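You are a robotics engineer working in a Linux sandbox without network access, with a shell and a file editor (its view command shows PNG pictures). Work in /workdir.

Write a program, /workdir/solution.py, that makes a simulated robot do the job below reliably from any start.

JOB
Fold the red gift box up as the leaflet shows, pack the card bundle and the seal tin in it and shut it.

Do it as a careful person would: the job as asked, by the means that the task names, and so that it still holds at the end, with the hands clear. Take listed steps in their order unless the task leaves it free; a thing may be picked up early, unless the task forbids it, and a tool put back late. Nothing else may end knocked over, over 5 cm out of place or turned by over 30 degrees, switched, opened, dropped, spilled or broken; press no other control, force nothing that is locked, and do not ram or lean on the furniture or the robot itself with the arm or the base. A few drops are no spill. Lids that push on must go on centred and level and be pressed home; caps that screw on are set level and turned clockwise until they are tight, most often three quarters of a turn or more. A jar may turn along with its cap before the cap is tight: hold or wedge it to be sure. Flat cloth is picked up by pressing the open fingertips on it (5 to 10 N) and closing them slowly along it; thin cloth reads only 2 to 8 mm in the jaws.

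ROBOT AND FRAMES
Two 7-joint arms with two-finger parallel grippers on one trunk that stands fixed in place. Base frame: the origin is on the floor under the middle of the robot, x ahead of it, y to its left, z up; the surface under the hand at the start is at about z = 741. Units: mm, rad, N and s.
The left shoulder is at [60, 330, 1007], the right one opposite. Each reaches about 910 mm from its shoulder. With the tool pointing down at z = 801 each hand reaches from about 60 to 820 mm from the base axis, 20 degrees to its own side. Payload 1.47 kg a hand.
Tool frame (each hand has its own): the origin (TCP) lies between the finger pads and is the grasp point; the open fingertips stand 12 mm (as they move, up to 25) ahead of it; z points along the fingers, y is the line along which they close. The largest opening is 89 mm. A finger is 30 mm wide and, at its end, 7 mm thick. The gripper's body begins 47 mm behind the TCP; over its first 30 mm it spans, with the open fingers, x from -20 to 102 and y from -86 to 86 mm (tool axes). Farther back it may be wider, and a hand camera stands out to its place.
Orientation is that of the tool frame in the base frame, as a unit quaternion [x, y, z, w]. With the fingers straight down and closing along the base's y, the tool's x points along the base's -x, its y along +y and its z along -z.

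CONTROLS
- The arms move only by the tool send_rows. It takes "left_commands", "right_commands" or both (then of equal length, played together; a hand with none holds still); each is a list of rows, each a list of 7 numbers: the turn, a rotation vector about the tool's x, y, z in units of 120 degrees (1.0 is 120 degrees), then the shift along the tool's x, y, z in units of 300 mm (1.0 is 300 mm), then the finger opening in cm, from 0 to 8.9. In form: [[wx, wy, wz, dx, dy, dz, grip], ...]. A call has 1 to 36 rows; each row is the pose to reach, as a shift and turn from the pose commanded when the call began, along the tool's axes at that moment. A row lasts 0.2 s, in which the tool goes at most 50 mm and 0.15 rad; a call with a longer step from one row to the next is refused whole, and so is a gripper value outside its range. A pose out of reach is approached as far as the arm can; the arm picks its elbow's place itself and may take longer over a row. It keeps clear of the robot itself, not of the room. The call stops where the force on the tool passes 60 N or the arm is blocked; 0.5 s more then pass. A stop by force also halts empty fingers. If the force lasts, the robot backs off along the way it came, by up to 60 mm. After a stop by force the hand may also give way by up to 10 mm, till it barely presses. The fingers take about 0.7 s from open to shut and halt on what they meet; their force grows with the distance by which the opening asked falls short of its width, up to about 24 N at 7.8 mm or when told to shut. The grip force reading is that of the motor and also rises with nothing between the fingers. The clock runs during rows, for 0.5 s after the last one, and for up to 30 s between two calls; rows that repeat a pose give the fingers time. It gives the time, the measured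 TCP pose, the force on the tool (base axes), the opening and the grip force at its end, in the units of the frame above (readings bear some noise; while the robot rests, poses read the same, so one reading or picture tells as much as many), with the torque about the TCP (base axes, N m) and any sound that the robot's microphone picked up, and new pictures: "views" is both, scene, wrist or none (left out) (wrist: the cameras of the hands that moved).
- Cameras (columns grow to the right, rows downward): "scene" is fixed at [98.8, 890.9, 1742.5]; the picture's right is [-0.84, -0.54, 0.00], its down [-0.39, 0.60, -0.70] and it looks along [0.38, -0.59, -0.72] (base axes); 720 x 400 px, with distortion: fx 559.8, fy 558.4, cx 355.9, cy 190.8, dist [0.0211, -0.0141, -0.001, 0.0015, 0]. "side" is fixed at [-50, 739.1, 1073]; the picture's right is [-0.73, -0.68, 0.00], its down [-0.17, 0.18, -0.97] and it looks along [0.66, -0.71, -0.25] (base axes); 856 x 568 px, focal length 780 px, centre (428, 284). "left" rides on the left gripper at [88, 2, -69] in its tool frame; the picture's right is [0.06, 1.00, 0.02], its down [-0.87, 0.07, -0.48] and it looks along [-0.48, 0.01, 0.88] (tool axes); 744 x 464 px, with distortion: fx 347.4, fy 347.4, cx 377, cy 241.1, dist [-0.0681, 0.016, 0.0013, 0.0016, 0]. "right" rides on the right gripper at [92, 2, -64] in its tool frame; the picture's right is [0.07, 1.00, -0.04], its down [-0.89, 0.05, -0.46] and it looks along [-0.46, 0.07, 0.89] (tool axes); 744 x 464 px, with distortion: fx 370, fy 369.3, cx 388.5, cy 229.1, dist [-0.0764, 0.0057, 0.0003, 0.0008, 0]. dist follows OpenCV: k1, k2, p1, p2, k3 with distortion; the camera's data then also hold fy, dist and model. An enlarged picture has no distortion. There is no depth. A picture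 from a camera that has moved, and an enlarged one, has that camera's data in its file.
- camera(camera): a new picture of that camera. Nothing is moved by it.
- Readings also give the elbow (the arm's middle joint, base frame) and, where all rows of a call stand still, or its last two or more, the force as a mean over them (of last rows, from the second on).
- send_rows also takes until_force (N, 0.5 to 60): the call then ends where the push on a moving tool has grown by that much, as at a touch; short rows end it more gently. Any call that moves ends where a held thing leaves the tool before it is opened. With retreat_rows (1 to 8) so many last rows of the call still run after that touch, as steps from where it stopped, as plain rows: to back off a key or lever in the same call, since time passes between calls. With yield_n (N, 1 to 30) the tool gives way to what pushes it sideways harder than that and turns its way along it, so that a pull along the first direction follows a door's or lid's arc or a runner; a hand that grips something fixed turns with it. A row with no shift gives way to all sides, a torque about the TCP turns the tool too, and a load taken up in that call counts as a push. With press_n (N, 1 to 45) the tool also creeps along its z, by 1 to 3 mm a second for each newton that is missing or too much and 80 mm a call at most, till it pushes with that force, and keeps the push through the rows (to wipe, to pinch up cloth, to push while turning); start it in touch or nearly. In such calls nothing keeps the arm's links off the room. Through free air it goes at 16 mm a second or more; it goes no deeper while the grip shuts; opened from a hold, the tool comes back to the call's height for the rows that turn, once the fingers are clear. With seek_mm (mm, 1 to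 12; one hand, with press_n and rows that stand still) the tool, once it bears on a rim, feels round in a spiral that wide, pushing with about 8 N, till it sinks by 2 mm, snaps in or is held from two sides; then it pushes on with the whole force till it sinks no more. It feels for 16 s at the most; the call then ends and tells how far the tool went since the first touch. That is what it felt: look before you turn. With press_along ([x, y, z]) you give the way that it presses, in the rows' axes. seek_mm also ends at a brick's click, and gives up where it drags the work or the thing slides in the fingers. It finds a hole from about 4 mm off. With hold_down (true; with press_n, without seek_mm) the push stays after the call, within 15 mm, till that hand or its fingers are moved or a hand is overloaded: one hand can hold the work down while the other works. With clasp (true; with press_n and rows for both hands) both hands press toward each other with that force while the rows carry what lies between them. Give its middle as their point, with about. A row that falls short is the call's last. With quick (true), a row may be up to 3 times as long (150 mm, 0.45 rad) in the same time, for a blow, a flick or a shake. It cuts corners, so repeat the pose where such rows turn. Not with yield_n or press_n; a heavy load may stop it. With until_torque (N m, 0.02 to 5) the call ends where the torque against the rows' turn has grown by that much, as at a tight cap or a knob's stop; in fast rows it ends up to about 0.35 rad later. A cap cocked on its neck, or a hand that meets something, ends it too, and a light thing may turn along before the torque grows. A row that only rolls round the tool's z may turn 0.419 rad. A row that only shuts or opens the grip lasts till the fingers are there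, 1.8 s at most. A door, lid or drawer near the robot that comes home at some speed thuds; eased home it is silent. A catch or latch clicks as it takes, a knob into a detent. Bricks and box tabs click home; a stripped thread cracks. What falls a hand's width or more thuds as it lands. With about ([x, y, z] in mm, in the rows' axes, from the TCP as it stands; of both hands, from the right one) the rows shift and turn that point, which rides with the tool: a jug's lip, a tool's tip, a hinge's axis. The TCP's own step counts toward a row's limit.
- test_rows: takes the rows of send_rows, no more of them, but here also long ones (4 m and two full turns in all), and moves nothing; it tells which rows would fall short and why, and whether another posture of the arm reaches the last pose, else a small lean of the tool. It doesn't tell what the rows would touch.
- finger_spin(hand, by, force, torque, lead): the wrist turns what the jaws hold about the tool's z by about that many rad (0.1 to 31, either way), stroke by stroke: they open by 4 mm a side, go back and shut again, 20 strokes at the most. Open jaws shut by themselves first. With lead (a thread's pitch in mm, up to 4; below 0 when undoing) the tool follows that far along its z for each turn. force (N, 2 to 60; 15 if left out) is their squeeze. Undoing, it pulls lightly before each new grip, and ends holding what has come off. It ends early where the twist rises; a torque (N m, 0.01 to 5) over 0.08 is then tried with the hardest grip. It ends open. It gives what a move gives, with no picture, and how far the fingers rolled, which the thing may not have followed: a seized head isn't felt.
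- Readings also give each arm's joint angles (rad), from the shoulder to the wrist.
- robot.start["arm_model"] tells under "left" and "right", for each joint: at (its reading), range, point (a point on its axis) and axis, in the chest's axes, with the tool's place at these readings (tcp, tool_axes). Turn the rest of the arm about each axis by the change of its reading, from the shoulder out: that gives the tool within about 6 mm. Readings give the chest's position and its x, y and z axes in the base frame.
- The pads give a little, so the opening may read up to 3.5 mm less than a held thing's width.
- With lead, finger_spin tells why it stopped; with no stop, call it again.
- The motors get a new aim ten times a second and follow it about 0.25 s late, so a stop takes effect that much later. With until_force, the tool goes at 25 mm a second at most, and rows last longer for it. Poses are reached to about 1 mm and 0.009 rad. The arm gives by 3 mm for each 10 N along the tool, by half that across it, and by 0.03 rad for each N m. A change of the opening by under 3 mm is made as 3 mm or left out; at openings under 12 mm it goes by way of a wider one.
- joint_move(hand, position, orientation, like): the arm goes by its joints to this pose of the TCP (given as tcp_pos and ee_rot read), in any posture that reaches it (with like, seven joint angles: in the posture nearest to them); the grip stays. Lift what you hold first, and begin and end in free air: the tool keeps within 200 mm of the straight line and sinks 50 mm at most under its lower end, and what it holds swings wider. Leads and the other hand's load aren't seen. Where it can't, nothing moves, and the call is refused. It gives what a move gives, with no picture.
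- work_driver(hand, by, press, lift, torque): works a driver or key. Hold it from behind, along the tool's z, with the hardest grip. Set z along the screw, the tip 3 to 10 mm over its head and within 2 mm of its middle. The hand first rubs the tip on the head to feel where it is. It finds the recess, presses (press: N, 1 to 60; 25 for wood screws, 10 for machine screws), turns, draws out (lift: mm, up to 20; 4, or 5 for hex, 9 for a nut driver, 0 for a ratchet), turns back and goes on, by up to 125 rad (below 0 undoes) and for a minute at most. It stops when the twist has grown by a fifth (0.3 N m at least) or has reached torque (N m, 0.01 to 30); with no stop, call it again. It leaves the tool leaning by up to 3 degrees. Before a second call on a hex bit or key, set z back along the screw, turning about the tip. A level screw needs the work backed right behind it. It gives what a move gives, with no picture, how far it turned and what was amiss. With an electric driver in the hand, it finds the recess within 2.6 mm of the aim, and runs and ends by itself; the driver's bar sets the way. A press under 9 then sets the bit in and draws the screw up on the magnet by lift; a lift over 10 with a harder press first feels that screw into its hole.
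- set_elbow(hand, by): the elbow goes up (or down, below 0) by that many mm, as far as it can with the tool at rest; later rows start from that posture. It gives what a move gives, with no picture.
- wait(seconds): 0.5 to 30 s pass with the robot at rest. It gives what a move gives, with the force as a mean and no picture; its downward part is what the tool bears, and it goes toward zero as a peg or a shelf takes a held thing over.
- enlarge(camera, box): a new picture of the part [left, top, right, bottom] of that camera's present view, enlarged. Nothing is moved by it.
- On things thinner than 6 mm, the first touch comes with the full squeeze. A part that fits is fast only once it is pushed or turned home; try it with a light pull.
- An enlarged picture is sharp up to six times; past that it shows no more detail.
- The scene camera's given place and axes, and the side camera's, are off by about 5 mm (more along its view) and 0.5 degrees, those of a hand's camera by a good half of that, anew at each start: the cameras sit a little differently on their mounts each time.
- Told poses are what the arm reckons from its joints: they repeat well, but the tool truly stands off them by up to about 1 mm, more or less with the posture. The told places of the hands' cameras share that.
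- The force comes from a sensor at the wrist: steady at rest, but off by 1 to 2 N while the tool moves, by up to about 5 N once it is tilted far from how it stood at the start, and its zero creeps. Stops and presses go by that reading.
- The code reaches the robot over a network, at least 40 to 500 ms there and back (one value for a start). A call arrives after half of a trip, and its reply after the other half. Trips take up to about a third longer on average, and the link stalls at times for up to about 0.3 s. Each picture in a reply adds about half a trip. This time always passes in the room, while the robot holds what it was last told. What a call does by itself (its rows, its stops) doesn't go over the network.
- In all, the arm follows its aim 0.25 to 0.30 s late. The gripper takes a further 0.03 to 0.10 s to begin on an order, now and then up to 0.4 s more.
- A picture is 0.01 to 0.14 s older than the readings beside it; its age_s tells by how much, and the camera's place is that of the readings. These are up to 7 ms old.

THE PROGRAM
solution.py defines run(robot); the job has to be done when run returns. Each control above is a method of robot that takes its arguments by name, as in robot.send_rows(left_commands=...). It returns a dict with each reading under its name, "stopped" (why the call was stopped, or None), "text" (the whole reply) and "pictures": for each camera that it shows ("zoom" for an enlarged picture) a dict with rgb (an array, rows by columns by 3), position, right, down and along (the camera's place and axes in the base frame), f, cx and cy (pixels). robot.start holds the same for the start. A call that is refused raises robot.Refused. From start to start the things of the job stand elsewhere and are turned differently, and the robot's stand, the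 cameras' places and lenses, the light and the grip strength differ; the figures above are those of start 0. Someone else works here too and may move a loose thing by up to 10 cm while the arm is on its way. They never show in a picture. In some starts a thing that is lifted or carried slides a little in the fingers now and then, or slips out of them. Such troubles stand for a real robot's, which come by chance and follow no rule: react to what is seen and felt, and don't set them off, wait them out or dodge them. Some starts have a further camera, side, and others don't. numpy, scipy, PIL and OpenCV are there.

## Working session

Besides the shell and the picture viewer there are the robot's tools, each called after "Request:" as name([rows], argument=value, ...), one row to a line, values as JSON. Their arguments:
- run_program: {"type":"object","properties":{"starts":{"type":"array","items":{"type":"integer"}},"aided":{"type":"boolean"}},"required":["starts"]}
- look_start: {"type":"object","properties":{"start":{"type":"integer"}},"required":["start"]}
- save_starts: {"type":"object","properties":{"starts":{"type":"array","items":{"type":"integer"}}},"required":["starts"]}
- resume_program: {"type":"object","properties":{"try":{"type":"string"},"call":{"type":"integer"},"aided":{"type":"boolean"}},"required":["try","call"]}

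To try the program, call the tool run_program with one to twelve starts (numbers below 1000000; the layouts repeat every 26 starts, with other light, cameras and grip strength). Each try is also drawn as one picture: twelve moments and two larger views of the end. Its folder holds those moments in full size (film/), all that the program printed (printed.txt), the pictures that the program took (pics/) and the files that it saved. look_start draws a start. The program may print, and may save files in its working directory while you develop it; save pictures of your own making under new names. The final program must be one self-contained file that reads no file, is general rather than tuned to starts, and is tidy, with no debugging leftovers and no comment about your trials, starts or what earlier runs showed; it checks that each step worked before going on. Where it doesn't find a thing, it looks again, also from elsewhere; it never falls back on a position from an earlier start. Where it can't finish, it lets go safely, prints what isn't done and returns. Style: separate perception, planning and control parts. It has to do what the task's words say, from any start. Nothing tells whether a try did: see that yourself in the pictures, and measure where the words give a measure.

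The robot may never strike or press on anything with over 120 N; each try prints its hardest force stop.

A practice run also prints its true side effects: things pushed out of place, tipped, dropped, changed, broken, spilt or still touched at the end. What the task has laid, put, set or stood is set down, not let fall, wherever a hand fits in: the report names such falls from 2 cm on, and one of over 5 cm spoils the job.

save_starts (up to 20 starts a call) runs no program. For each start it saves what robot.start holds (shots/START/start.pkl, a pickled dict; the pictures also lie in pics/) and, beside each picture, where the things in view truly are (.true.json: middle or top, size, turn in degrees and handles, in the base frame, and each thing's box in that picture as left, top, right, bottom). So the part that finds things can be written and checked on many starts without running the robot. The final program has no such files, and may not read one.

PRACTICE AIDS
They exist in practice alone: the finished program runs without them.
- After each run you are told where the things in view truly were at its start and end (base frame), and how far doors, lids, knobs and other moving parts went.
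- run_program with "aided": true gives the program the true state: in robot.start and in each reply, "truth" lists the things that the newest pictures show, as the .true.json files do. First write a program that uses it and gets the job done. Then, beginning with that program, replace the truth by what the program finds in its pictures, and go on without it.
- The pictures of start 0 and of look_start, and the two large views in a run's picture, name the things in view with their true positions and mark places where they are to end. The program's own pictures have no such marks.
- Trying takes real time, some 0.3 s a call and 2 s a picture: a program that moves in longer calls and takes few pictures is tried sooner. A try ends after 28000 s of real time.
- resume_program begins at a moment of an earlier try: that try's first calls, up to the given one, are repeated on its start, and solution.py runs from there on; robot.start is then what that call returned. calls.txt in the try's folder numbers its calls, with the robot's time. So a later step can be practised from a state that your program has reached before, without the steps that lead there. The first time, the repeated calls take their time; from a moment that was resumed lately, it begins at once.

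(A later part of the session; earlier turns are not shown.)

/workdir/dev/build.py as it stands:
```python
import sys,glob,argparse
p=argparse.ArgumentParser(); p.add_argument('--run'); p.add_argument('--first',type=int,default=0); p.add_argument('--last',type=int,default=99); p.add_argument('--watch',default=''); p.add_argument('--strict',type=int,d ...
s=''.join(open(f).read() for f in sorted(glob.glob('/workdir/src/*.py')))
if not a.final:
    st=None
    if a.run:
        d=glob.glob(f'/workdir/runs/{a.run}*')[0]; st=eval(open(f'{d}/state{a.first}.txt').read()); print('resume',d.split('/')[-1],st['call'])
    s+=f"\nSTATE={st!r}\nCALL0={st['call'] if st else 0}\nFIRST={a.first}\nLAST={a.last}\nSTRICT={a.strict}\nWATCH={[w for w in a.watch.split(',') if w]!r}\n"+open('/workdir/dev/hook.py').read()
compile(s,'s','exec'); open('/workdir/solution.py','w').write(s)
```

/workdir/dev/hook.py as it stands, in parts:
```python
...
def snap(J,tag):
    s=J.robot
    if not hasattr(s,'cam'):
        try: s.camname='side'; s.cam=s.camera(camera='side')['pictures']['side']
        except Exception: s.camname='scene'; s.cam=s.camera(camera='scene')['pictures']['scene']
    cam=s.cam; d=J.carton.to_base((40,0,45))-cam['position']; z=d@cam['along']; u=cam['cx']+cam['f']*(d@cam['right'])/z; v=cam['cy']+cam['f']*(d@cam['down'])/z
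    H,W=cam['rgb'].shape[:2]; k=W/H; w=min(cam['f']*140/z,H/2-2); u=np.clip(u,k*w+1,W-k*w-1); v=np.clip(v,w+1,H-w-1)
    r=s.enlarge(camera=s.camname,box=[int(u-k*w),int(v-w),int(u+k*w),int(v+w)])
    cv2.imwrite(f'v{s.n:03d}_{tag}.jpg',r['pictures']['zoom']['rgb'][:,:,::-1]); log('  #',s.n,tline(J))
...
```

Request:
run_program(starts=[2,55,12], aided=true)

```text
start 2: the program crashed; ended at 124 s after 61 calls; force stops 0; side effects: none; picture: runs/030_start2/film.png
truly, at the start (base frame, mm): red gift box middle [489.0, -80.0, 733.0], turned -44.0 degrees; card bundle middle [466.0, 249.0, 740.0], turned -122.0 degrees; red gift box inside top [491.0, -78.0, 735.0], turned -44.0 degrees; seal tin middle [559.0, -235.0, 741.0], turned -93.0 degrees; red gift box inner wall middle [394.0, -176.0, 733.0], turned to 0.0 degrees (shut 90.0, open 0.0); red gift box wall top middle [412.0, -158.0, 733.0], turned to -0.0 degrees (shut 90.0, open 0.0); red gift box front wall middle [430.0, -140.0, 733.0], turned to -0.0 degrees (shut 90.0, open 0.0); red gift box right front ear middle [501.0, -215.0, 733.0], turned to -0.0 degrees (shut 90.0, open 0.0); red gift box left front ear middle [353.0, -70.0, 733.0], turned to -0.0 degrees (shut 90.0, open 0.0); red gift box right side middle [563.0, -152.0, 733.0], turned to 0.0 degrees (shut 90.0, open 0.0); red gift box left back ear middle [475.0, 53.0, 733.0], turned to 0.0 degrees (shut 90.0, open 0.0); red gift box left lid wing middle [541.0, 105.0, 733.0], turned to 0.0 degrees (shut 90.0, open 0.0); red gift box left side middle [416.0, -7.0, 733.0], turned to 0.0 degrees (shut 90.0, open 0.0); red gift box back wall middle [549.0, -19.0, 733.0], turned to -0.0 degrees (shut 90.0, open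 0.0); red gift box right back ear middle [622.0, -92.0, 733.0], turned to 0.0 degrees (shut 90.0, open 0.0); red gift box lid middle [605.0, 38.0, 733.0], turned to -0.0 degrees (shut 90.0, open 0.0)
truly, at the end (base frame, mm): red gift box middle [468.0, -2.0, 733.0], turned -86.0 degrees; card bundle middle [466.0, 249.0, 740.0], turned -122.0 degrees; red gift box inside top [469.0, -2.0, 735.0], turned -86.0 degrees; seal tin middle [559.0, -235.0, 741.0], turned -93.0 degrees; red gift box left back ear middle [546.0, 90.0, 755.0], turned to -8.7 degrees (shut 90.0, open 0.0); red gift box left lid wing middle [629.0, 101.0, 733.0], turned to 0.0 degrees (shut 90.0, open 0.0); red gift box right lid wing middle [641.0, -85.0, 733.0], turned to 0.0 degrees (shut 90.0, open 0.0); red gift box right back ear middle [558.0, -100.0, 733.0], turned to 0.1 degrees (shut 90.0, open 0.0); red gift box lid middle [632.0, 8.0, 733.0], turned to -0.0 degrees (shut 90.0, open 0.0); red gift box back wall middle [553.0, 3.0, 733.0], turned to 0.0 degrees (shut 90.0, open 0.0); red gift box left side middle [462.0, 81.0, 755.0], turned to 85.0 degrees (shut 90.0, open 0.0); red gift box lid flap middle [708.0, 13.0, 733.0], turned to 0.0 degrees (shut 90.0, open 0.0); red gift box right side middle [474.0, -106.0, 733.0], turned to 0.0 degrees (shut 90.0, open 0.0); red gift box left front ear middle [374.0, 80.0, 755.0], turned to -8.8 degrees (shut 90.0, open 0.0); red gift box right front ear middle [385.0, -111.0, 733.0], turned to 0.0 degrees (shut 90.0, open 0.0); red gift box front wall middle [383.0, -8.0, 733.0], turned to 0.0 degrees (shut 90.0, open 0.0)
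truly, parts that move: red gift box inner wall turns from 90 (shut) to 0 (open) degrees: 0 at the start, 0 to 0 on the way, -0 at the end; red gift box wall top turns from 90 (shut) to 0 (open) degrees: -0 at the start, -0 to -0 on the way, -0 at the end; red gift box front wall turns from 90 (shut) to 0 (open) degrees: -0 at the start, -0 to -0 on the way, 0 at the end; red gift box right front ear turns from 90 (shut) to 0 (open) degrees: -0 at the start, -0 to -0 on the way, 0 at the end; red gift box left front ear turns from 90 (shut) to 0 (open) degrees: -0 at the start, -21.9 to 0.1 on the way, -8.8 at the end; red gift box right side turns from 90 (shut) to 0 (open) degrees: 0 at the start, 0 to 0 on the way, 0 at the end; red gift box left back ear turns from 90 (shut) to 0 (open) degrees: 0 at the start, -21.9 to 0.1 on the way, -8.7 at the end; red gift box left lid wing turns from 90 (shut) to 0 (open) degrees: 0 at the start, 0 to 0 on the way, 0 at the end
Traceback (most recent call last):
  File "solution.py", line 1397, in run
    if J.carton: snap(J,'end')
                 ~~~~^^^^^^^^^
  File "solution.py", line 1333, in snap
    cam=s.cam; d=J.carton.to_base((40,0,45))-cam['position']; z=d@cam['along']; u=cam['cx']+cam['f']*(d@cam['right'])/z; v=cam['cy']+cam['f']*(d@cam['down'])/z
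                                             ~~~^^^^^^^^^^^^
TypeError: 'function' object is not subscriptable

start 55: the program crashed; ended at 98 s after 52 calls; force stops 0; side effects: none; picture: runs/030_start55/film.png
truly, at the start (base frame, mm): red gift box middle [579.0, 41.0, 735.0], turned -118.0 degrees; card bundle middle [646.0, 281.0, 741.0], turned 129.0 degrees; red gift box inside top [581.0, 40.0, 736.0], turned -118.0 degrees; seal tin middle [594.0, -235.0, 742.0], turned -80.0 degrees; red gift box right side middle [530.0, -51.0, 735.0], turned to -0.0 degrees (shut 90.0, open 0.0); red gift box right front ear middle [450.0, -8.0, 735.0], turned to -0.0 degrees (shut 90.0, open 0.0); red gift box right back ear middle [609.0, -94.0, 735.0], turned to 0.0 degrees (shut 90.0, open 0.0); red gift box front wall middle [499.0, 84.0, 735.0], turned to -0.0 degrees (shut 90.0, open 0.0); red gift box wall top middle [474.0, 97.0, 735.0], turned to -0.0 degrees (shut 90.0, open 0.0); red gift box right lid wing middle [692.0, -126.0, 735.0], turned to 0.0 degrees (shut 90.0, open 0.0); red gift box inner wall middle [450.0, 111.0, 735.0], turned to -0.0 degrees (shut 90.0, open 0.0); red gift box back wall middle [659.0, -2.0, 735.0], turned to -0.0 degrees (shut 90.0, open 0.0); red gift box lid middle [734.0, -43.0, 735.0], turned to -0.0 degrees (shut 90.0, open 0.0); red gift box left side middle [628.0, 132.0, 735.0], turned to -0.0 degrees (shut 90.0, open 0.0); red gift box left front ear middle [549.0, 175.0, 735.0], turned to -0.0 degrees (shut 90.0, open 0.0)
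truly, at the end (base frame, mm): red gift box middle [550.0, -1.0, 735.0], turned -93.0 degrees; card bundle middle [646.0, 281.0, 741.0], turned 129.0 degrees; red gift box inside top [551.0, -1.0, 736.0], turned -93.0 degrees; seal tin middle [594.0, -235.0, 742.0], turned -80.0 degrees; red gift box left back ear middle [643.0, 78.0, 759.0], turned to -5.0 degrees (shut 90.0, open 0.0); red gift box left side middle [554.0, 80.0, 760.0], turned to 84.0 degrees (shut 90.0, open 0.0); red gift box right back ear middle [635.0, -109.0, 735.0], turned to 0.0 degrees (shut 90.0, open 0.0); red gift box right side middle [545.0, -105.0, 735.0], turned to 0.0 degrees (shut 90.0, open 0.0); red gift box back wall middle [640.0, -5.0, 735.0], turned to -0.0 degrees (shut 90.0, open 0.0); red gift box left front ear middle [464.0, 87.0, 759.0], turned to -5.1 degrees (shut 90.0, open 0.0); red gift box right lid wing middle [724.0, -102.0, 735.0], turned to 0.0 degrees (shut 90.0, open 0.0); red gift box left lid wing middle [733.0, 83.0, 735.0], turned to 0.0 degrees (shut 90.0, open 0.0); red gift box lid middle [725.0, -9.0, 735.0], turned to 0.0 degrees (shut 90.0, open 0.0); red gift box right front ear middle [454.0, -100.0, 735.0], turned to 0.0 degrees (shut 90.0, open 0.0); red gift box front wall middle [459.0, 3.0, 735.0], turned to 0.0 degrees (shut 90.0, open 0.0); red gift box wall top middle [431.0, 5.0, 735.0], turned to -0.0 degrees (shut 90.0, open 0.0)
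truly, parts that move: red gift box right side turns from 90 (shut) to 0 (open) degrees: -0 at the start, -0 to -0 on the way, 0 at the end; red gift box right front ear turns from 90 (shut) to 0 (open) degrees: -0 at the start, -0 to -0 on the way, 0 at the end; red gift box right back ear turns from 90 (shut) to 0 (open) degrees: 0 at the start, 0 to 0 on the way, 0 at the end; red gift box front wall turns from 90 (shut) to 0 (open) degrees: -0 at the start, -0 to -0 on the way, 0 at the end; red gift box wall top turns from 90 (shut) to 0 (open) degrees: -0 at the start, -0 to -0 on the way, -0 at the end; red gift box right lid wing turns from 90 (shut) to 0 (open) degrees: 0 at the start, 0 to 0 on the way, 0 at the end; red gift box inner wall turns from 90 (shut) to 0 (open) degrees: -0 at the start, -0 to -0 on the way, -0 at the end; red gift box back wall turns from 90 (shut) to 0 (open) degrees: -0 at the start, -0 to -0 on the way, -0 at the end
Traceback (most recent call last):
  File "solution.py", line 1397, in run
    if J.carton: snap(J,'end')
                 ~~~~^^^^^^^^^
  File "solution.py", line 1333, in snap
    cam=s.cam; d=J.carton.to_base((40,0,45))-cam['position']; z=d@cam['along']; u=cam['cx']+cam['f']*(d@cam['right'])/z; v=cam['cy']+cam['f']*(d@cam['down'])/z
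                                             ~~~^^^^^^^^^^^^
TypeError: 'function' object is not subscriptable

start 12: the program crashed; ended at 78 s after 44 calls; force stops 0; side effects: gift box is still touched; picture: runs/030_start12/film.png
truly, at the start (base frame, mm): red gift box middle [495.0, -60.0, 740.0], turned -73.0 degrees; card bundle middle [505.0, 219.0, 747.0], turned 116.0 degrees; red gift box inside top [496.0, -59.0, 742.0], turned -73.0 degrees; seal tin middle [523.0, -220.0, 747.0], turned -116.0 degrees; red gift box right front ear middle [441.0, -177.0, 740.0], turned to -0.0 degrees (shut 90.0, open 0.0); red gift box right side middle [523.0, -153.0, 740.0], turned to -0.0 degrees (shut 90.0, open 0.0); red gift box left back ear middle [547.0, 57.0, 740.0], turned to 0.0 degrees (shut 90.0, open 0.0); red gift box right back ear middle [603.0, -128.0, 740.0], turned to 0.0 degrees (shut 90.0, open 0.0); red gift box front wall middle [414.0, -84.0, 740.0], turned to -0.0 degrees (shut 90.0, open 0.0); red gift box left side middle [467.0, 33.0, 740.0], turned to -0.0 degrees (shut 90.0, open 0.0); red gift box left lid wing middle [629.0, 71.0, 740.0], turned to 0.0 degrees (shut 90.0, open 0.0); red gift box wall top middle [389.0, -91.0, 740.0], turned to 0.0 degrees (shut 90.0, open 0.0); red gift box inner wall middle [365.0, -99.0, 740.0], turned to 0.0 degrees (shut 90.0, open 0.0); red gift box back wall middle [576.0, -36.0, 740.0], turned to -0.0 degrees (shut 90.0, open 0.0); red gift box left front ear middle [385.0, 8.0, 740.0], turned to -0.0 degrees (shut 90.0, open 0.0); red gift box right lid wing middle [679.0, -95.0, 740.0], turned to 0.0 degrees (shut 90.0, open 0.0)
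truly, at the end (base frame, mm): red gift box middle [468.0, -10.0, 740.0], turned -86.0 degrees; card bundle middle [505.0, 219.0, 747.0], turned 116.0 degrees; red gift box inside top [469.0, -10.0, 742.0], turned -86.0 degrees; seal tin middle [523.0, -220.0, 747.0], turned -116.0 degrees; red gift box left side middle [460.0, 86.0, 740.0], turned to 0.2 degrees (shut 90.0, open 0.0); red gift box right side middle [475.0, -107.0, 740.0], turned to 0.0 degrees (shut 90.0, open 0.0); red gift box back wall middle [552.0, -4.0, 740.0], turned to 0.0 degrees (shut 90.0, open 0.0); red gift box front wall middle [384.0, -17.0, 740.0], turned to 0.0 degrees (shut 90.0, open 0.0); red gift box left back ear middle [544.0, 92.0, 740.0], turned to 0.1 degrees (shut 90.0, open 0.0); red gift box right back ear middle [559.0, -101.0, 740.0], turned to 0.1 degrees (shut 90.0, open 0.0); red gift box right front ear middle [390.0, -114.0, 740.0], turned to 0.0 degrees (shut 90.0, open 0.0); red gift box left front ear middle [375.0, 80.0, 740.0], turned to 0.0 degrees (shut 90.0, open 0.0); red gift box wall top middle [358.0, -19.0, 740.0], turned to -0.0 degrees (shut 90.0, open 0.0); red gift box inner wall middle [333.0, -21.0, 740.0], turned to -0.0 degrees (shut 90.0, open 0.0); red gift box lid middle [631.0, 2.0, 740.0], turned to -0.0 degrees (shut 90.0, open 0.0); red gift box right lid wing middle [640.0, -84.0, 740.0], turned to 0.0 degrees (shut 90.0, open 0.0)
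truly, parts that move: red gift box right front ear turns from 90 (shut) to 0 (open) degrees: -0 at the start, -0 to -0 on the way, 0 at the end; red gift box right side turns from 90 (shut) to 0 (open) degrees: -0 at the start, -0 to -0 on the way, 0 at the end; red gift box left back ear turns from 90 (shut) to 0 (open) degrees: 0 at the start, 0 to 0.1 on the way, 0.1 at the end; red gift box right back ear turns from 90 (shut) to 0 (open) degrees: 0 at the start, 0 to 0.1 on the way, 0.1 at the end; red gift box front wall turns from 90 (shut) to 0 (open) degrees: -0 at the start, -0 to -0 on the way, 0 at the end; red gift box left side turns from 90 (shut) to 0 (open) degrees: -0 at the start, -0 to 1.2 on the way, 0.2 at the end; red gift box left lid wing turns from 90 (shut) to 0 (open) degrees: 0 at the start, 0 to 0 on the way, 0 at the end; red gift box wall top turns from 90 (shut) to 0 (open) degrees: 0 at the start, 0 to 0 on the way, -0 at the end
Traceback (most recent call last):
  File "solution.py", line 1397, in run
    if J.carton: snap(J,'end')
                 ~~~~^^^^^^^^^
  File "solution.py", line 1333, in snap
    cam=s.cam; d=J.carton.to_base((40,0,45))-cam['position']; z=d@cam['along']; u=cam['cx']+cam['f']*(d@cam['right'])/z; v=cam['cy']+cam['f']*(d@cam['down'])/z
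                                             ~~~^^^^^^^^^^^^
TypeError: 'function' object is not subscriptable
```

```bash
cd /workdir; sed -i "s/if not hasattr(s,'cam'):/if 'cam' not in vars(s):/" dev/hook.py; for n in 2 55 12; do grep -v '^  \. ' runs/030_start$n/log.txt | cut -c1-170; done
```

```text
== 0 finding the blank call 0 t 0.0 real 0
  > 15 feel+3 r[-0.1  0.4  7.5] F[-0.4  0.1 -0.2] w0
  > 16 feel+3 r[0.3 0.2 3.2] F[0.1 0.4 0.4] w0
  > 17 feel+3 r[0.3 0.1 3. ] F[-3.1 -1.3  8.3] w0
  i card bundle (array([461.2, 251. , 748.2]), 58, 49.5, 1.21) ([466.0, 249.0, 740.0], -122.0, 50.0)
  i seal tin None ([559.0, -235.0, 741.0], -93.0, 48.0)
  i seal tin (array([ 559.7, -240. ,  748.2]), 12, 46.0, 1.28) ([559.0, -235.0, 741.0], -93.0, 48.0)
 S 20 share 1.00 box[489.5 -80.6  45.5] err[ 0.5 -0.6  0.5]
  dims [165.5 127.1  44.3 731.2] [163.0, 126.0, 3.0] [732.0, 735.0] [-4.5 -0.3 -3.3  0.1 -0.1 -0.2] [ 1.9 -2.4  1.6  0.1 -0.2  0.1]
== 1 squaring the blank call 20 t 29.7 real 33
  > 24 slide_blank+14 l[112.4 147.9   3.2] F[-4.  -2.3  8.7] w0 r[-36.   -0.4   3.5] F[ 3.1 -2.1  7.2] w0
 S 27 share 1.00 box[474.7 -13.   19.9] err[-0.3 -1.  -0.1]
 RETRY squaring the blank
  > 31 slide_blank+14 l[ 27.1 114.5   3.2] F[-3.1 -1.4  8. ] w0 r[-39.3 -84.2   3.1] F[ 3.8 -0.8  7.1] w0
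 S 34 share 1.00 box[467.5  -3.3   8.1] err[-0.5 -0.3  0.1]
 RETRY squaring the blank
  > 38 slide_blank+14 l[  9.3 107.    3.3] F[-3.6 -1.   7.5] w0 r[ -16.2 -100.7    3.3] F[ 3.3 -0.4  6. ] w0
 S 41 share 1.00 box[466.3  -1.4   3.8] err[-0.7 -0.4 -0.2]
== 2 the left side call 41 t 68.5 real 90
  > 44 hold+6 r[ -0.1 -40.3   6.5] F[-2.  -0.2 27.1] w0
  > 46 feel+3 l[ -0.1 147.5   0.6] F[-5.3  0.8 11.3] w0
  > 47 lift_by_edge+10 l[  0.8 140.3   2.1] F[ 1.1 10.6  0.3] w0
  > 48 lift_by_edge+18 l[  0.2 123.6  33.4] F[ 0.3 -0.2  0. ] w0
  > 49 lift_by_edge+20 l[  0.  147.2  16.2] F[0.  0.  0.3] w0
  > 50 lift_by_edge+10 l[  0.5 139.9   1.9] F[-1.3 11.   1.3] w0
  > 51 lift_by_edge+18 l[  0.1 122.2  33.4] F[ 0.  -0.1 -0.1] w0
  > 52 lift_by_edge+20 l[  0.4 147.6  15.9] F[ 0.6 -0.1 -0.1] w0
  > 53 lift_by_edge+10 l[  0.2 139.6   1.8] F[-0.4 12.7  0.6] w0
  > 54 lift_by_edge+18 l[  0.6 124.8  32.8] F[-0.7  4.9  0.1] w0
  > 55 lift_by_edge+20 l[  0.3 147.7  16.1] F[0.6 0.1 0.4] w0
  > 56 fold_flap+8 l[ 0.7 69.9 24. ] F[-3.5  5.  10.9] w0
  > 58 fold_flap+10 l[  0.9 130.6  60.4] F[0.2 0.2 0.2] w0
 S 61 share 0.91 box[467.2  -3.2   3.7] err[-0.8 -1.2 -0.3] ls=85(84) lfe=-9(0) lbe=-9(0)
== 0 finding the blank call 0 t 0.0 real 0
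  > 16 feel+3 l[-0.2 -0.5  6.7] F[-0.1 -0.1  0. ] w0
  > 17 feel+3 l[ 0.  -0.3  2.4] F[0.  0.  0.4] w0
  > 18 feel+3 l[ 0.2 -0.3  1.6] F[0.2 0.1 4.5] w0
  i card bundle (array([642. , 281. , 749.3]), 129, 51.0, 1.27) ([646.0, 281.0, 741.0], 129.0, 51.0)
  i seal tin None ([594.0, -235.0, 742.0], -80.0, 53.0)
  i seal tin (array([ 598. , -232. ,  749.3]), 4, 51.0, 1.31) ([594.0, -235.0, 742.0], -80.0, 53.0)
 S 21 share 1.00 box[578.9  41.8 -28.5] err[-0.1  0.8 -0.5]
  dims [160.3 131.3  50.6 732.3] [157.0, 130.0, 3.0] [733.0, 736.0] [-1.2  0.1 -2.7 -0.1 -0.2  0. ] [-0.7  0.4  6.  -0.2 -0.1  0.2]
== 1 squaring the blank call 21 t 33.0 real 35
  > 25 slide_blank+14 l[-56.2  43.2   3.2] F[3.4 1.  6.1] w0 r[  41.7 -142.2    3.1] F[-1.8  2.3  8. ] w0
 S 28 share 0.93 box[553.3   6.2  -8.1] err[ 0.3  1.2 -0.1]
 RETRY squaring the blank
  > 32 slide_blank+14 l[-18.1  98.3   3.3] F[3.  0.  4.7] w0 r[   8.8 -109.8    3.1] F[-2.5  1.   6.9] w0
 S 35 share 1.00 box[548.8   1.8  -2.7] err[-0.2  0.8  0.3]
== 2 the left side call 35 t 54.4 real 66
  > 38 hold+6 r[  0.3 -38.1   6.4] F[-1.3 -0.7 25.5] w0
  > 40 feel+3 l[  0.3 151.4   0.3] F[-5.1  1.   8.9] w0
  > 41 lift_by_edge+10 l[  0.3 142.8   1.8] F[0.  8.3 0.1] w0
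  > 42 lift_by_edge+18 l[  0.1 123.8  37.5] F[ 0.  -0.2  0.2] w0
  > 43 lift_by_edge+20 l[ -0.3 150.9  18.8] F[ 0.1 -0.3  0.2] w0
  > 44 lift_by_edge+10 l[ -0.1 142.1   1.7] F[-0.4 10.   1.1] w0
  > 45 lift_by_edge+18 l[ -0.2 124.6  37.2] F[-0.2  2.7 -1.4] w0
  > 46 lift_by_edge+20 l[  0.3 150.5  19.3] F[-0.2 -0.1  0. ] w0
  > 47 fold_flap+8 l[ 0.9 61.4 28. ] F[-2.9  4.6  8.5] w0
  > 49 fold_flap+10 l[  0.3 132.5  66. ] F[-0.1  0.   0.1] w0
 S 52 share 0.89 box[549.5   0.1  -2.9] err[-0.5  1.1  0.1] ls=84(82) lfe=-5(0) lbe=-5(0)
== 0 finding the blank call 0 t 0.0 real 0
  > 15 feel+3 r[0.3 0.5 7.2] F[ 0.  -0.1 -0.1] w0
  > 16 feel+3 r[0.5 0.6 2.9] F[ 0.2 -0.1  0. ] w0
  > 17 feel+3 r[1.2 0.6 2.7] F[-1.2 -0.5  7. ] w0
  i card bundle (array([504.9, 218. , 755.6]), 116, 53.0, 1.3) ([505.0, 219.0, 747.0], 116.0, 52.0)
  i seal tin None ([523.0, -220.0, 747.0], -116.0, 49.0)
  i seal tin (array([ 521.4, -220. ,  755.6]), -2, 48.5, 1.06) ([523.0, -220.0, 747.0], -116.0, 49.0)
 S 20 share 1.00 box[496.  -59.5  16.5] err[-0.   0.5 -0.5]
  dims [151.9 125.4  44.8 738.6] [149.0, 124.0, 3.0] [739.0, 742.0] [-1.4 -0.2  5.4  0.2  0.  -0.2] [ 1.8  0.5 -4.6  0.1 -0.1 -0.1]
== 1 squaring the blank call 20 t 27.6 real 33
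  > 24 slide_blank+14 l[ 14.4 157.8   3.5] F[-0.8 -2.3  8.3] w0 r[-40.7 -30.3   3. ] F[ 1.8 -1.1  6.8] w0
 S 27 share 0.99 box[466.7  -4.4   3.7] err[ 0.7  0.6 -0.3]
== 2 the left side call 27 t 38.8 real 49
  > 30 hold+6 r[ -0.  -33.4   6.4] F[-1.8 -0.1 24.7] w0
  > 32 feel+3 l[  0.6 141.3   0.4] F[-3.7  1.3  9.3] w0
  > 33 lift_by_edge+10 l[  0.5 132.2   1.6] F[-1.   7.7  0.4] w0
  > 34 lift_by_edge+18 l[  0.2 116.1  34.6] F[-0.2 -0.5  0. ] w0
  > 35 lift_by_edge+20 l[  0.2 141.3  16.6] F[-0.3 -0.5  0.4] w0
  > 36 lift_by_edge+10 l[  0.5 131.1   2.3] F[-0.6  6.7  0.2] w0
  > 37 lift_by_edge+18 l[ -0.3 113.6  34.7] F[-0.6 -0.4  0.3] w0
  > 38 lift_by_edge+20 l[ -0.  141.4  16.3] F[-0.2  0.1  0. ] w0
  > 39 lift_by_edge+10 l[  0.6 130.1   3. ] F[-0.7  7.2  0.2] w0
  > 40 lift_by_edge+18 l[  0.6 112.3  34.8] F[-0.2  0.3 -0.1] w0
  > 41 lift_by_edge+20 l[  0.2 141.8  16.1] F[-0.3  0.   0.2] w0
  > 42 lift_by_edge+10 l[  0.5 129.    3. ] F[-0.1  7.3  0. ] w0
  > 43 lift_by_edge+18 l[  0.4 110.3  34.6] F[-0.7  0.2  0.3] w0
  > 44 lift_by_edge+20 l[  0.4 141.6  16.7] F[-0.4 -0.3  0. ] w0
 FAILURE the edge slips off the fingertip
 EXC RuntimeError('failure')
```

```bash
cd /workdir && wc -l src/*.py dev/build.py dev/hook.py && cat src/a_common.py src/b_vision.py
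```

```text
  155 src/a_common.py
  300 src/b_vision.py
  236 src/c_plan.py
  152 src/d_control.py
  443 src/e_job.py
    9 dev/build.py
  105 dev/hook.py
 1400 total
"""Folds a roll-end gift box from its flat blank, packs a card bundle and a tin, and shuts it.

Parts: geometry, the carton's model, perception, planning, control, and the job's steps.
Lengths are in mm, forces in N and angles in degrees. The carton's frame has its origin on the
table under the middle of the bottom panel, x toward the lid, y to the left and z up.
"""
from collections import namedtuple
from functools import partial
from itertools import product

import cv2
import numpy as np
from scipy.optimize import least_squares
from scipy.spatial.transform import Rotation

# ---------------------------------------------------------------------------- geometry

X, Y, Z = np.eye(3)
HANDS = ('left', 'right')
SIGN = {'left': 1, 'right': -1}
OTHER = {'left': 'right', 'right': 'left'}
DOWN = np.diag([-1.0, 1.0, -1.0])
PAD_HALF_WIDTH = 15.3
PAD_THICKNESS = 5.8
ROUGH_TABLE_HEIGHT = 741.0


class Failure(Exception):
    """A step did not have its effect."""


def turn(axis, degrees):
    return cv2.Rodrigues(np.asarray(axis, float) * np.radians(degrees))[0]


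def cos_sin(degrees):
    return np.cos(np.radians(degrees)), np.sin(np.radians(degrees))


def wrap(degrees, period=360):
    return (degrees + period / 2) % period - period / 2


def tip_length(opening):
    """How far the fingertips stand ahead of the TCP; the jaws swing on 55 mm links."""
    return np.sqrt(55 ** 2 - (opening / 2 - 9.04) ** 2) - 29.74


def hand_blocks(opening):
    """Blocks that hold the hand, as (low, high) corners in the tool frame; its camera is last."""
    half, blocks = opening / 2, []
    for k in (1, -1):
        blocks += [((-18, k * (half - 3), 2), (18, k * (half + 15), -50)),
                   ((-20, k * (half - 6), -46), (20, k * (half + 48), -80))]
    blocks += [((-42, -55, -70), (42, 55, -330)), ((-60, -26, -80), (108, 26, -148))]
    return np.sort(blocks, 1) + Z * tip_length(opening)


# ---------------------------------------------------------------------------- the carton

CARD = 3.0
RIM = 6.7


class Carton(dict):
    """Pose, sizes and crease angles (under the panels' names) of the carton."""

    __getattr__ = dict.__getitem__

    @classmethod
    def blank(cls, x, y, z, yaw):
        carton = cls(x=x, y=y, z=z, yaw=yaw, W=165.0, D=130.0, H=47.0)
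        carton.update({name: 0.0 for name in carton.pattern()})
        return carton

    def but(self, changes):
        return Carton(self, **changes)

    @property
    def origin(self):
        return np.array([self.x, self.y, self.z])

    @property
    def axes(self):
        return turn(Z, self.yaw)

    @property
    def lid_length(self):
        return self.D - RIM - CARD

    @property
    def flap(self):
        """Height of the lid's wings and of its tuck flap."""
        return self.H - 9.5

    def to_base(self, points):
        return self.origin + np.asarray(points, float) @ self.axes.T

    def from_base(self, points):
        return (np.asarray(points, float) - self.origin) @ self.axes

    def pattern(self):
        """For each panel: its parent, a point on its crease, its way out and its flat outline."""
        w, d, h = self.W / 2, self.D / 2, self.H
        rim, hem = -d - h - RIM, -d - 2 * h - RIM + CARD
        lid, tuck = d + h, d + h + self.lid_length
        post = d - 3.3

        def both(*half):
            return [*half, *[(x, -y) for x, y in half[::-1]]]

        panels = {
            'bottom': (None, (0, 0), X, both((-d, w), (d, w))),
            'front wall': ('bottom', (-d, 0), -X, both((-d - h, w + 1), (-d, w + 1))),
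            'wall top': ('front wall', (-d - h, 0), -X, both((rim, w - 4), (-d - h, w - 4))),
            'inner wall': ('wall top', (rim, 0), -X, both(
                (hem, .35 * w), (hem - CARD, .36 * w), (hem - CARD, .75 * w), (hem, .76 * w),
                (hem, w - 7), (rim, w - 4))),
            'back wall': ('bottom', (d, 0), X, both((d, w), (lid, w))),
            'lid': ('back wall', (lid, 0), X, both((lid, w - 4.5), (tuck, w - 4.5))),
            'lid flap': ('lid', (tuck, 0), X, both((tuck, w - 9.5), (tuck + self.flap, w - 21))),
        }
        for hand, k in SIGN.items():
            side, top, out = f'{hand} side', w + h - 1.5, w - 4.5
            outlines = {
                side: ('bottom', (0, w), Y * k, [(-post, w), (-post, top), (post, top), (post, w)]),
                f'{hand} lid wing': ('lid', (0, out), Y * k, [
                    (lid + 5, out), (lid + 11, out + .33 * self.flap),
                    (lid + 21, out + .6 * self.flap), (lid + .27 * self.D, out + .82 * self.flap),
                    (lid + .39 * self.D, out + self.flap), (tuck - 24, out + self.flap),
                    (tuck - 7, out)])}
            for end, e, length in (('front', -1, .358 * self.W), ('back', 1, h + 6.5)):
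                outlines[f'{hand} {end} ear'] = (side, (e * post, 0), X * e, [
                    (e * post, w + 3), (e * post, top - 2), (e * (post + .65 * length), top - 2),
                    (e * (post + length), top - 12), (e * (post + length), w + 3)])
            for name, (parent, (x, y), way, outline) in outlines.items():
                panels[name] = (parent, (x, k * y), way, [(x, k * y) for x, y in outline])
        return panels

    def panels(self):
        """For each panel: its corners at mid-thickness and its normal, in the base frame."""
        frames, result = {None: (self.axes, self.origin + Z * CARD / 2)}, {}
        for name, (parent, crease, way, outline) in self.pattern().items():
            axes, shift = frames[parent]
            folded = axes @ turn((way[1], -way[0], 0), self[name]) if self[name] else axes
            frames[name] = folded, shift + (axes - folded)[:, :2] @ crease
            result[name] = np.array(outline) @ folded[:, :2].T + frames[name][1], folded[:, 2]
        return result

    def edge_points(self):
        """Points along all edges and creases, in the base frame."""
        return np.vstack([np.linspace(corners, np.roll(corners, 1, 0), 16).reshape(-1, 3)
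                          for corners, _ in self.panels().values()])


# ---------------------------------------------------------------------------- perception

def sample(image, pixels, border=0):
    """Bilinear values at pixel places; the first pixel's middle is (0.5, 0.5)."""
    grid = (np.atleast_3d(pixels) if pixels.ndim == 3 else pixels[:, None]).astype(np.float32) - .5
    values = cv2.remap(image, grid, None, cv2.INTER_LINEAR, borderValue=border)
    return values if pixels.ndim == 3 else values[:, 0]


def fill(image, pixels, value):
    cv2.fillPoly(image, [np.int32(np.clip(pixels - .5, -4000, 4000) * 16)], value, shift=4)


class View:
    """A hand camera's picture, with the places that the hands hide and each pixel's redness."""

    def __init__(self, reply, hand):
        self.hand, self.data = hand, reply['pictures'][hand]
        self.told_axes = np.array([self.data[k] for k in ('right', 'down', 'along')], float).T
        self.mount(np.zeros(6))
        self.rgb = cv2.GaussianBlur(np.asarray(self.data['rgb'], np.float32), (0, 0), .7)
        self.redness = np.log((self.rgb[..., 0] + 6) / (self.rgb[..., 1] + 6))
        self.clear = np.ones(self.redness.shape, np.float32)
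        for owner in HANDS:
            self._hide_hand(reply, owner)
        self.table = self.contrast = self.red = None

    def mount(self, error):
        """Corrects the told place by a shift and a turn, both in the camera's axes."""
        self.position = np.asarray(self.data['position'], float) + self.told_axes @ error[:3]
        self.axes = self.told_axes @ turn(error[3:], 1)

    def project(self, points):
        local = (points - self.position) @ self.axes
        depth = np.maximum(local[..., 2], 1)
        x, y = local[..., 0] / depth, local[..., 1] / depth
        k1, k2, p1, p2, k3 = self.data.get('dist', np.zeros(5))
        r = np.minimum(x * x + y * y, 3)
        gain = 1 + r * (k1 + r * (k2 + r * k3)) + np.clip(2 * (p1 * y + p2 * x), -.1, .1)
        return np.stack([self.data['cx'] + self.data['f'] * (x * gain + p2 * r),
                         self.data['cy'] + self.data.get('fy', self.data['f']) * (y * gain + p1 * r)], -1)

    def _hide_hand(self, reply, hand):
        blocks = hand_blocks(reply[f'{hand}_width'])
        axes = Rotation.from_quat(reply[f'{hand}_ee_rot']).as_matrix()
        for block in blocks[:-1] if hand == self.hand else blocks:
            points = np.array(list(product(*np.linspace(*block, 5).T))) @ axes.T + reply[f'{hand}_tcp_pos']
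            points = points[(points - self.position) @ self.axes[:, 2] > 10]
            if len(points) > 2:
                fill(self.clear, cv2.convexHull(np.float32(self.project(points)))[:, 0], 0)

    def from_above(self, middle, reach, pitch):
        """The points of a level square grid, their pixel places, and which of them show."""
        steps = np.arange(-reach, reach + .1, pitch)
        points = middle + steps[None, :, None] * X + steps[:, None, None] * Y
        pixels = self.project(points)
        return points, pixels, sample(self.clear, pixels) > .99

    def learn_colours(self, middle):
        """Splits the pixels into card (+1) and table (-1) by the redness near a point."""
        _, pixels, shown = self.from_above(middle, 260, 4)
        values = sample(self.redness, pixels)[shown] if shown.sum() > 500 else self.redness.ravel()
        table = np.percentile(values, 35)
        limit = table + .2
        for _ in range(5):
            card = np.median(np.append(values[values > limit], limit))
            limit = table + np.clip(.45 * (card - table), .14, .4)
        self.table, self.contrast = table, limit - table
        self.red = np.clip((self.redness - limit) / (.5 * self.contrast), -1, 1) * self.clear

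    def faces(self, carton):
        """For each panel, the corners of the face that is turned to the camera."""
        return [corners + normal * np.sign((self.position - corners[0]) @ normal) * CARD / 2
                for corners, normal in carton.panels().values()]

    def outlines(self, carton):
        faces = self.faces(carton)
        return np.split(self.project(np.vstack(faces)), np.cumsum([len(f) for f in faces])[:-1])

    def silhouette(self, carton):
        mask = np.zeros(self.red.shape, np.uint8)
        for outline in self.outlines(carton):
            fill(mask, outline, 1)
        return mask

    def match_edges(self, carton, reach):
        """Pairs points of the model's silhouette with the picture's nearest edges of red."""
        ends, shares, normals, first = [], [], [], 0
        outlines = self.outlines(carton)
        for outline in outlines:
            sense = np.sign(cv2.contourArea(np.float32(outline), True))
            for i, edge in enumerate(np.roll(outline, -1, 0) - outline):
                length = np.hypot(*edge)
                for along in np.arange(4, min(length, 900) - 3, 5):
                    ends.append((first + i, first + (i + 1) % len(outline)))
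                    shares.append((1 - along / length, along / length))
                    normals.append(sense * np.array([edge[1], -edge[0]]) / length)
            first += len(outline)
        ends, shares, normals = np.array(ends), np.array(shares), np.array(normals)
        places = (np.vstack(outlines)[ends] * shares[..., None]).sum(1)

        def across(image, offsets):
            return sample(image, places[:, None] + normals[:, None] * np.asarray(offsets)[..., None])

        drawn = across(self.silhouette(carton), [-3, 3, 6, 8])
        usable = (drawn[:, 0] > 0) & (drawn[:, 1:].max(1) == 0)
        usable &= across(self.clear, [-reach - 3, 0, reach + 3]).min(1) > .99
        offsets = np.arange(-reach, reach + .1, .5)
        step = across(self.red, offsets - 2.5) - across(self.red, offsets + 2.5)
        slope = across(self.redness, offsets - 1) - across(self.redness, offsets + 1)
        best = np.argmax(step + .3 * slope / self.contrast - .3 * abs(offsets) / reach, 1)
        found = usable & (step[np.arange(len(best)), best] > .7)
        excess = across(self.rgb, offsets[best, None] + np.linspace(-3, 3, 13))
        excess = excess[..., 0] - excess[..., 1] * (excess[:, -1:, 0] + 1) / (excess[:, -1:, 1] + 1)
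        cover = np.clip(excess / np.maximum(excess[:, :1], 1), 0, 1)
        shift = offsets[best] + (cover[:, 1:] + cover[:, :-1]).sum(1) / 4 - 3
        targets = (places * normals).sum(1) + shift
        return Edges(ends[found], shares[found], normals[found], targets[found], usable.sum())

    def misfit(self, corners, normals, edges):
        """Signed pixel distances of the model's silhouette points from their matched edges."""
        facing = np.sign(((self.position - corners) * normals).sum(1))[:, None]
        points = ((corners + normals * facing * CARD / 2)[edges.ends] * edges.shares[..., None]).sum(1)
        return (self.project(points) * edges.normals).sum(1) - edges.targets


Edges = namedtuple('Edges', 'ends shares normals targets expected')


def overlap(carton, views):
    """Red pixels less other pixels within the model's silhouettes."""
    total = 0.0
    for view in views:
        mask = view.silhouette(carton)
        total += cv2.mean(view.red, mask)[0] * cv2.countNonZero(mask)
    return total


def climb(score, start, steps, halvings):
    """Pattern search for the values that give the highest score."""
    best, top = np.array(start, float), score(np.array(start, float))
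    for level in range(halvings + 1):
        moves = np.vstack([np.diag(steps), -np.diag(steps)]) / 2 ** level
        for _ in range(12):
            before = top
            for move in moves:
                value = score(best + move)
                if value > top:
                    best, top = best + move, value
            if top == before:
                break
    return best, top


def fit_area(carton, views, steps, halvings=3):
    """Rough fit of the values named in steps, by the overlap of silhouettes."""
    def changed(values):
        return carton.but(dict(zip(steps, values)))

    return changed(climb(lambda values: overlap(changed(values), views),
                         [carton[k] for k in steps], list(steps.values()), halvings)[0])


def fit_edges(carton, views, spreads, mounts=None, reaches=(10, 5, 3)):
    """Fine fit of the values named in spreads and, if given, of the cameras' mounts (in place).

    Returns the carton and the share of its visible outline that lies on edges in the pictures.
    """
    names = list(spreads)
    prior = np.array([carton[k] for k in names] + [0] * (12 if mounts else 0), float)
    spread = np.array(list(spreads.values()) + [3, 3, 3, .3, .3, .3] * (2 if mounts else 0), float)
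    values = np.concatenate([prior[:len(names)], *(mounts.values() if mounts else [])])

    def adopt(values):
        if mounts:
            mounts.update(zip(mounts, values[len(names):].reshape(2, 6).copy()))
            for view in views:
                view.mount(mounts[view.hand])
        return carton.but(dict(zip(names, values)))

    def misfits(values):
        panels = adopt(values).panels().values()
        corners = np.vstack([c for c, _ in panels])
        normals = np.repeat([n for _, n in panels], [len(c) for c, _ in panels], 0)
        return np.concatenate([v.misfit(corners, normals, e) for v, e in zip(views, matches)])

    def residuals(values):
        errors = misfits(values)
        return np.append(.5 * errors / np.sqrt(1 + (3 * errors / reach) ** 2), (values - prior) / spread)

    for reach in reaches:
        current = adopt(values)
        matches = [view.match_edges(current, reach) for view in views]
        values = least_squares(residuals, values, x_scale=spread, max_nfev=8).x
    share = (abs(misfits(values)) < 2).sum() / max(30, sum(e.expected for e in matches))
    return adopt(values), share


def find_blank(views):
    """Finds the flat blank among the large red patches on the table, or gives None."""
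    middle = np.array([520, 0, ROUGH_TABLE_HEIGHT])
    votes = 0
    for view in views:
        view.learn_colours(middle)
        points, pixels, _ = view.from_above(middle, 420, 3)
        votes = votes + sample(view.red, pixels)
    red = cv2.morphologyEx(np.uint8(votes > 0), cv2.MORPH_OPEN, np.ones((7, 7), np.uint8))
    count, labels, stats, _ = cv2.connectedComponentsWithStats(red)
    if count < 2 or stats[1:, cv2.CC_STAT_AREA].max() * 9 < 30000:
        return None
    patch = points[labels == 1 + np.argmax(stats[1:, cv2.CC_STAT_AREA])]
    guesses = [Carton.blank(*(patch.mean(0) - turn(Z, yaw) @ X * 45), yaw)
               for yaw in range(-180, 180, 15)]
    steps = dict(x=16, y=16, yaw=8, W=12, D=8, H=4)
    spreads = dict(x=30, y=30, z=8, yaw=10, W=15, D=10, H=5)
    fits = [fit_edges(fit_area(guess, views, steps, 2), views, spreads)
            for guess in sorted(guesses, key=lambda g: -overlap(g, views))[:4]]
    carton, share = max(fits, key=lambda fit: fit[1])
    return carton if share > .3 else None


def track(carton, views, unsure=(), loose=()):
    """Finds the carton again, and the angles of its unsure (any) and loose (small change) creases.

    Gives None if the pictures don't show it.
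    """
    spreads = dict(x=20, y=20, yaw=8, **{name: 8 for name in (*loose, *unsure)})
    best, best_share = None, .45
    for shift, yaw in ((12, 0), (64, 0), (64, 35), (64, -35)):
        guess = carton.but({'yaw': carton.yaw + yaw})
        guess = fit_area(guess, views, dict(x=shift, y=shift, yaw=shift / 4), 2 if shift < 20 else 4)
        for name in unsure:
            guess = max((guess.but({name: angle}) for angle in range(0, 121, 6)),
                        key=lambda trial: overlap(trial, views) - 2 * abs(trial[name] - carton[name]))
        guess, share = fit_edges(guess, views, spreads)
        if share > best_share:
            best, best_share = guess, share
        if share > .7:
            break
    return best


Item = namedtuple('Item', 'name top yaw width score')
ITEM_HEIGHT = 17.0
BUNDLE_ASPECT = 1.8


def item_length(item):
    return item.width * (BUNDLE_ASPECT if item.name == 'card bundle' else 1)


def item_pattern(name):
    """For unit width: points and normals of the top's edges, and points of red and of not red."""
    if name == 'seal tin':
        ring = np.stack(cos_sin(np.arange(0, 360, 10)), 1)
        return ring * .46, ring, ring[::3] * .3, ring[::3] * .65
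    half = BUNDLE_ASPECT / 2
    edges = [(x, y, 0, 1) for x in np.linspace(-.8, .8, 11) for y in (-.5, .5)]
    edges += [(x, y, 1, 0) for x in (-half, -.27, .27, half) for y in np.linspace(-.4, .4, 5)]
    return (*np.hsplit(np.array(edges), 2), np.array(list(product((-.15, 0, .15), (-.3, -.1, .1, .3)))),
            np.array(list(product((-.78, -.42, .42, .78), (-.36, 0, .36)))))


def find_item(name, view, middle, reach, least=.95):
    """The best match of the tin's round top or the bundle's banded top near a point, or None."""
    points, pixels, shown = view.from_above(middle, reach + 56, 1)
    picture = np.log(sample(view.rgb, pixels) + 25)
    red = np.clip((sample(view.redness, pixels) - view.table) / .3, 0, 1) * shown
    shown = cv2.erode(np.uint8(shown), np.ones((9, 9), np.uint8))
    edge_points, edge_normals, reds, others = item_pattern(name)

    def edge_field(blur, level):
        smooth = cv2.GaussianBlur(picture, (0, 0), blur)
        gy, gx = np.gradient(smooth, axis=(0, 1))
        field = np.stack([(gx * gx).mean(2), 2 * (gx * gy).mean(2), (gy * gy).mean(2)], 2)
        return field * (shown / (field[..., 0] + field[..., 2] + level ** 2))[..., None]

    def scores(field, places, yaw, width):
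        axes = turn(Z, yaw)[:2, :2].T
        nx, ny = (edge_normals @ axes).T
        spots = [places[:, None] + .5 + width * p @ axes for p in (edge_points, reds, others)]
        outline = (sample(field, spots[0]) * np.stack([nx * nx, nx * ny, ny * ny], 1)).sum(2).mean(1)
        return outline + .5 * (sample(red, spots[1]).mean(1) - sample(red, spots[2]).mean(1))

    places = np.array(list(product(range(56, len(shown) - 56, 3), repeat=2)))
    places = places[shown[places[:, 1], places[:, 0]] > 0]
    coarse, fine = edge_field(2, .025), edge_field(.9, .08)
    busy = cv2.blur(coarse[..., 0] + coarse[..., 2], (61, 61))
    places = places[busy[places[:, 1], places[:, 0]] > .2][:30000]
    if not len(places):
        return None
    trials = []
    for yaw, width in product([0] if name == 'seal tin' else range(0, 180, 9), (46, 50, 54)):
        values = scores(coarse, places, yaw, width)
        trials.append((values.max(), *places[values.argmax()], yaw, width))
    score, *start = max(trials)
    (x, y, yaw, width), _ = climb(lambda v: scores(fine, v[None, :2], *v[2:])[0], start, (2, 2, 3, 2), 2)
    return Item(name, points[0, 0] + (x, y, 0), yaw, width, score) if score > least else None
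```

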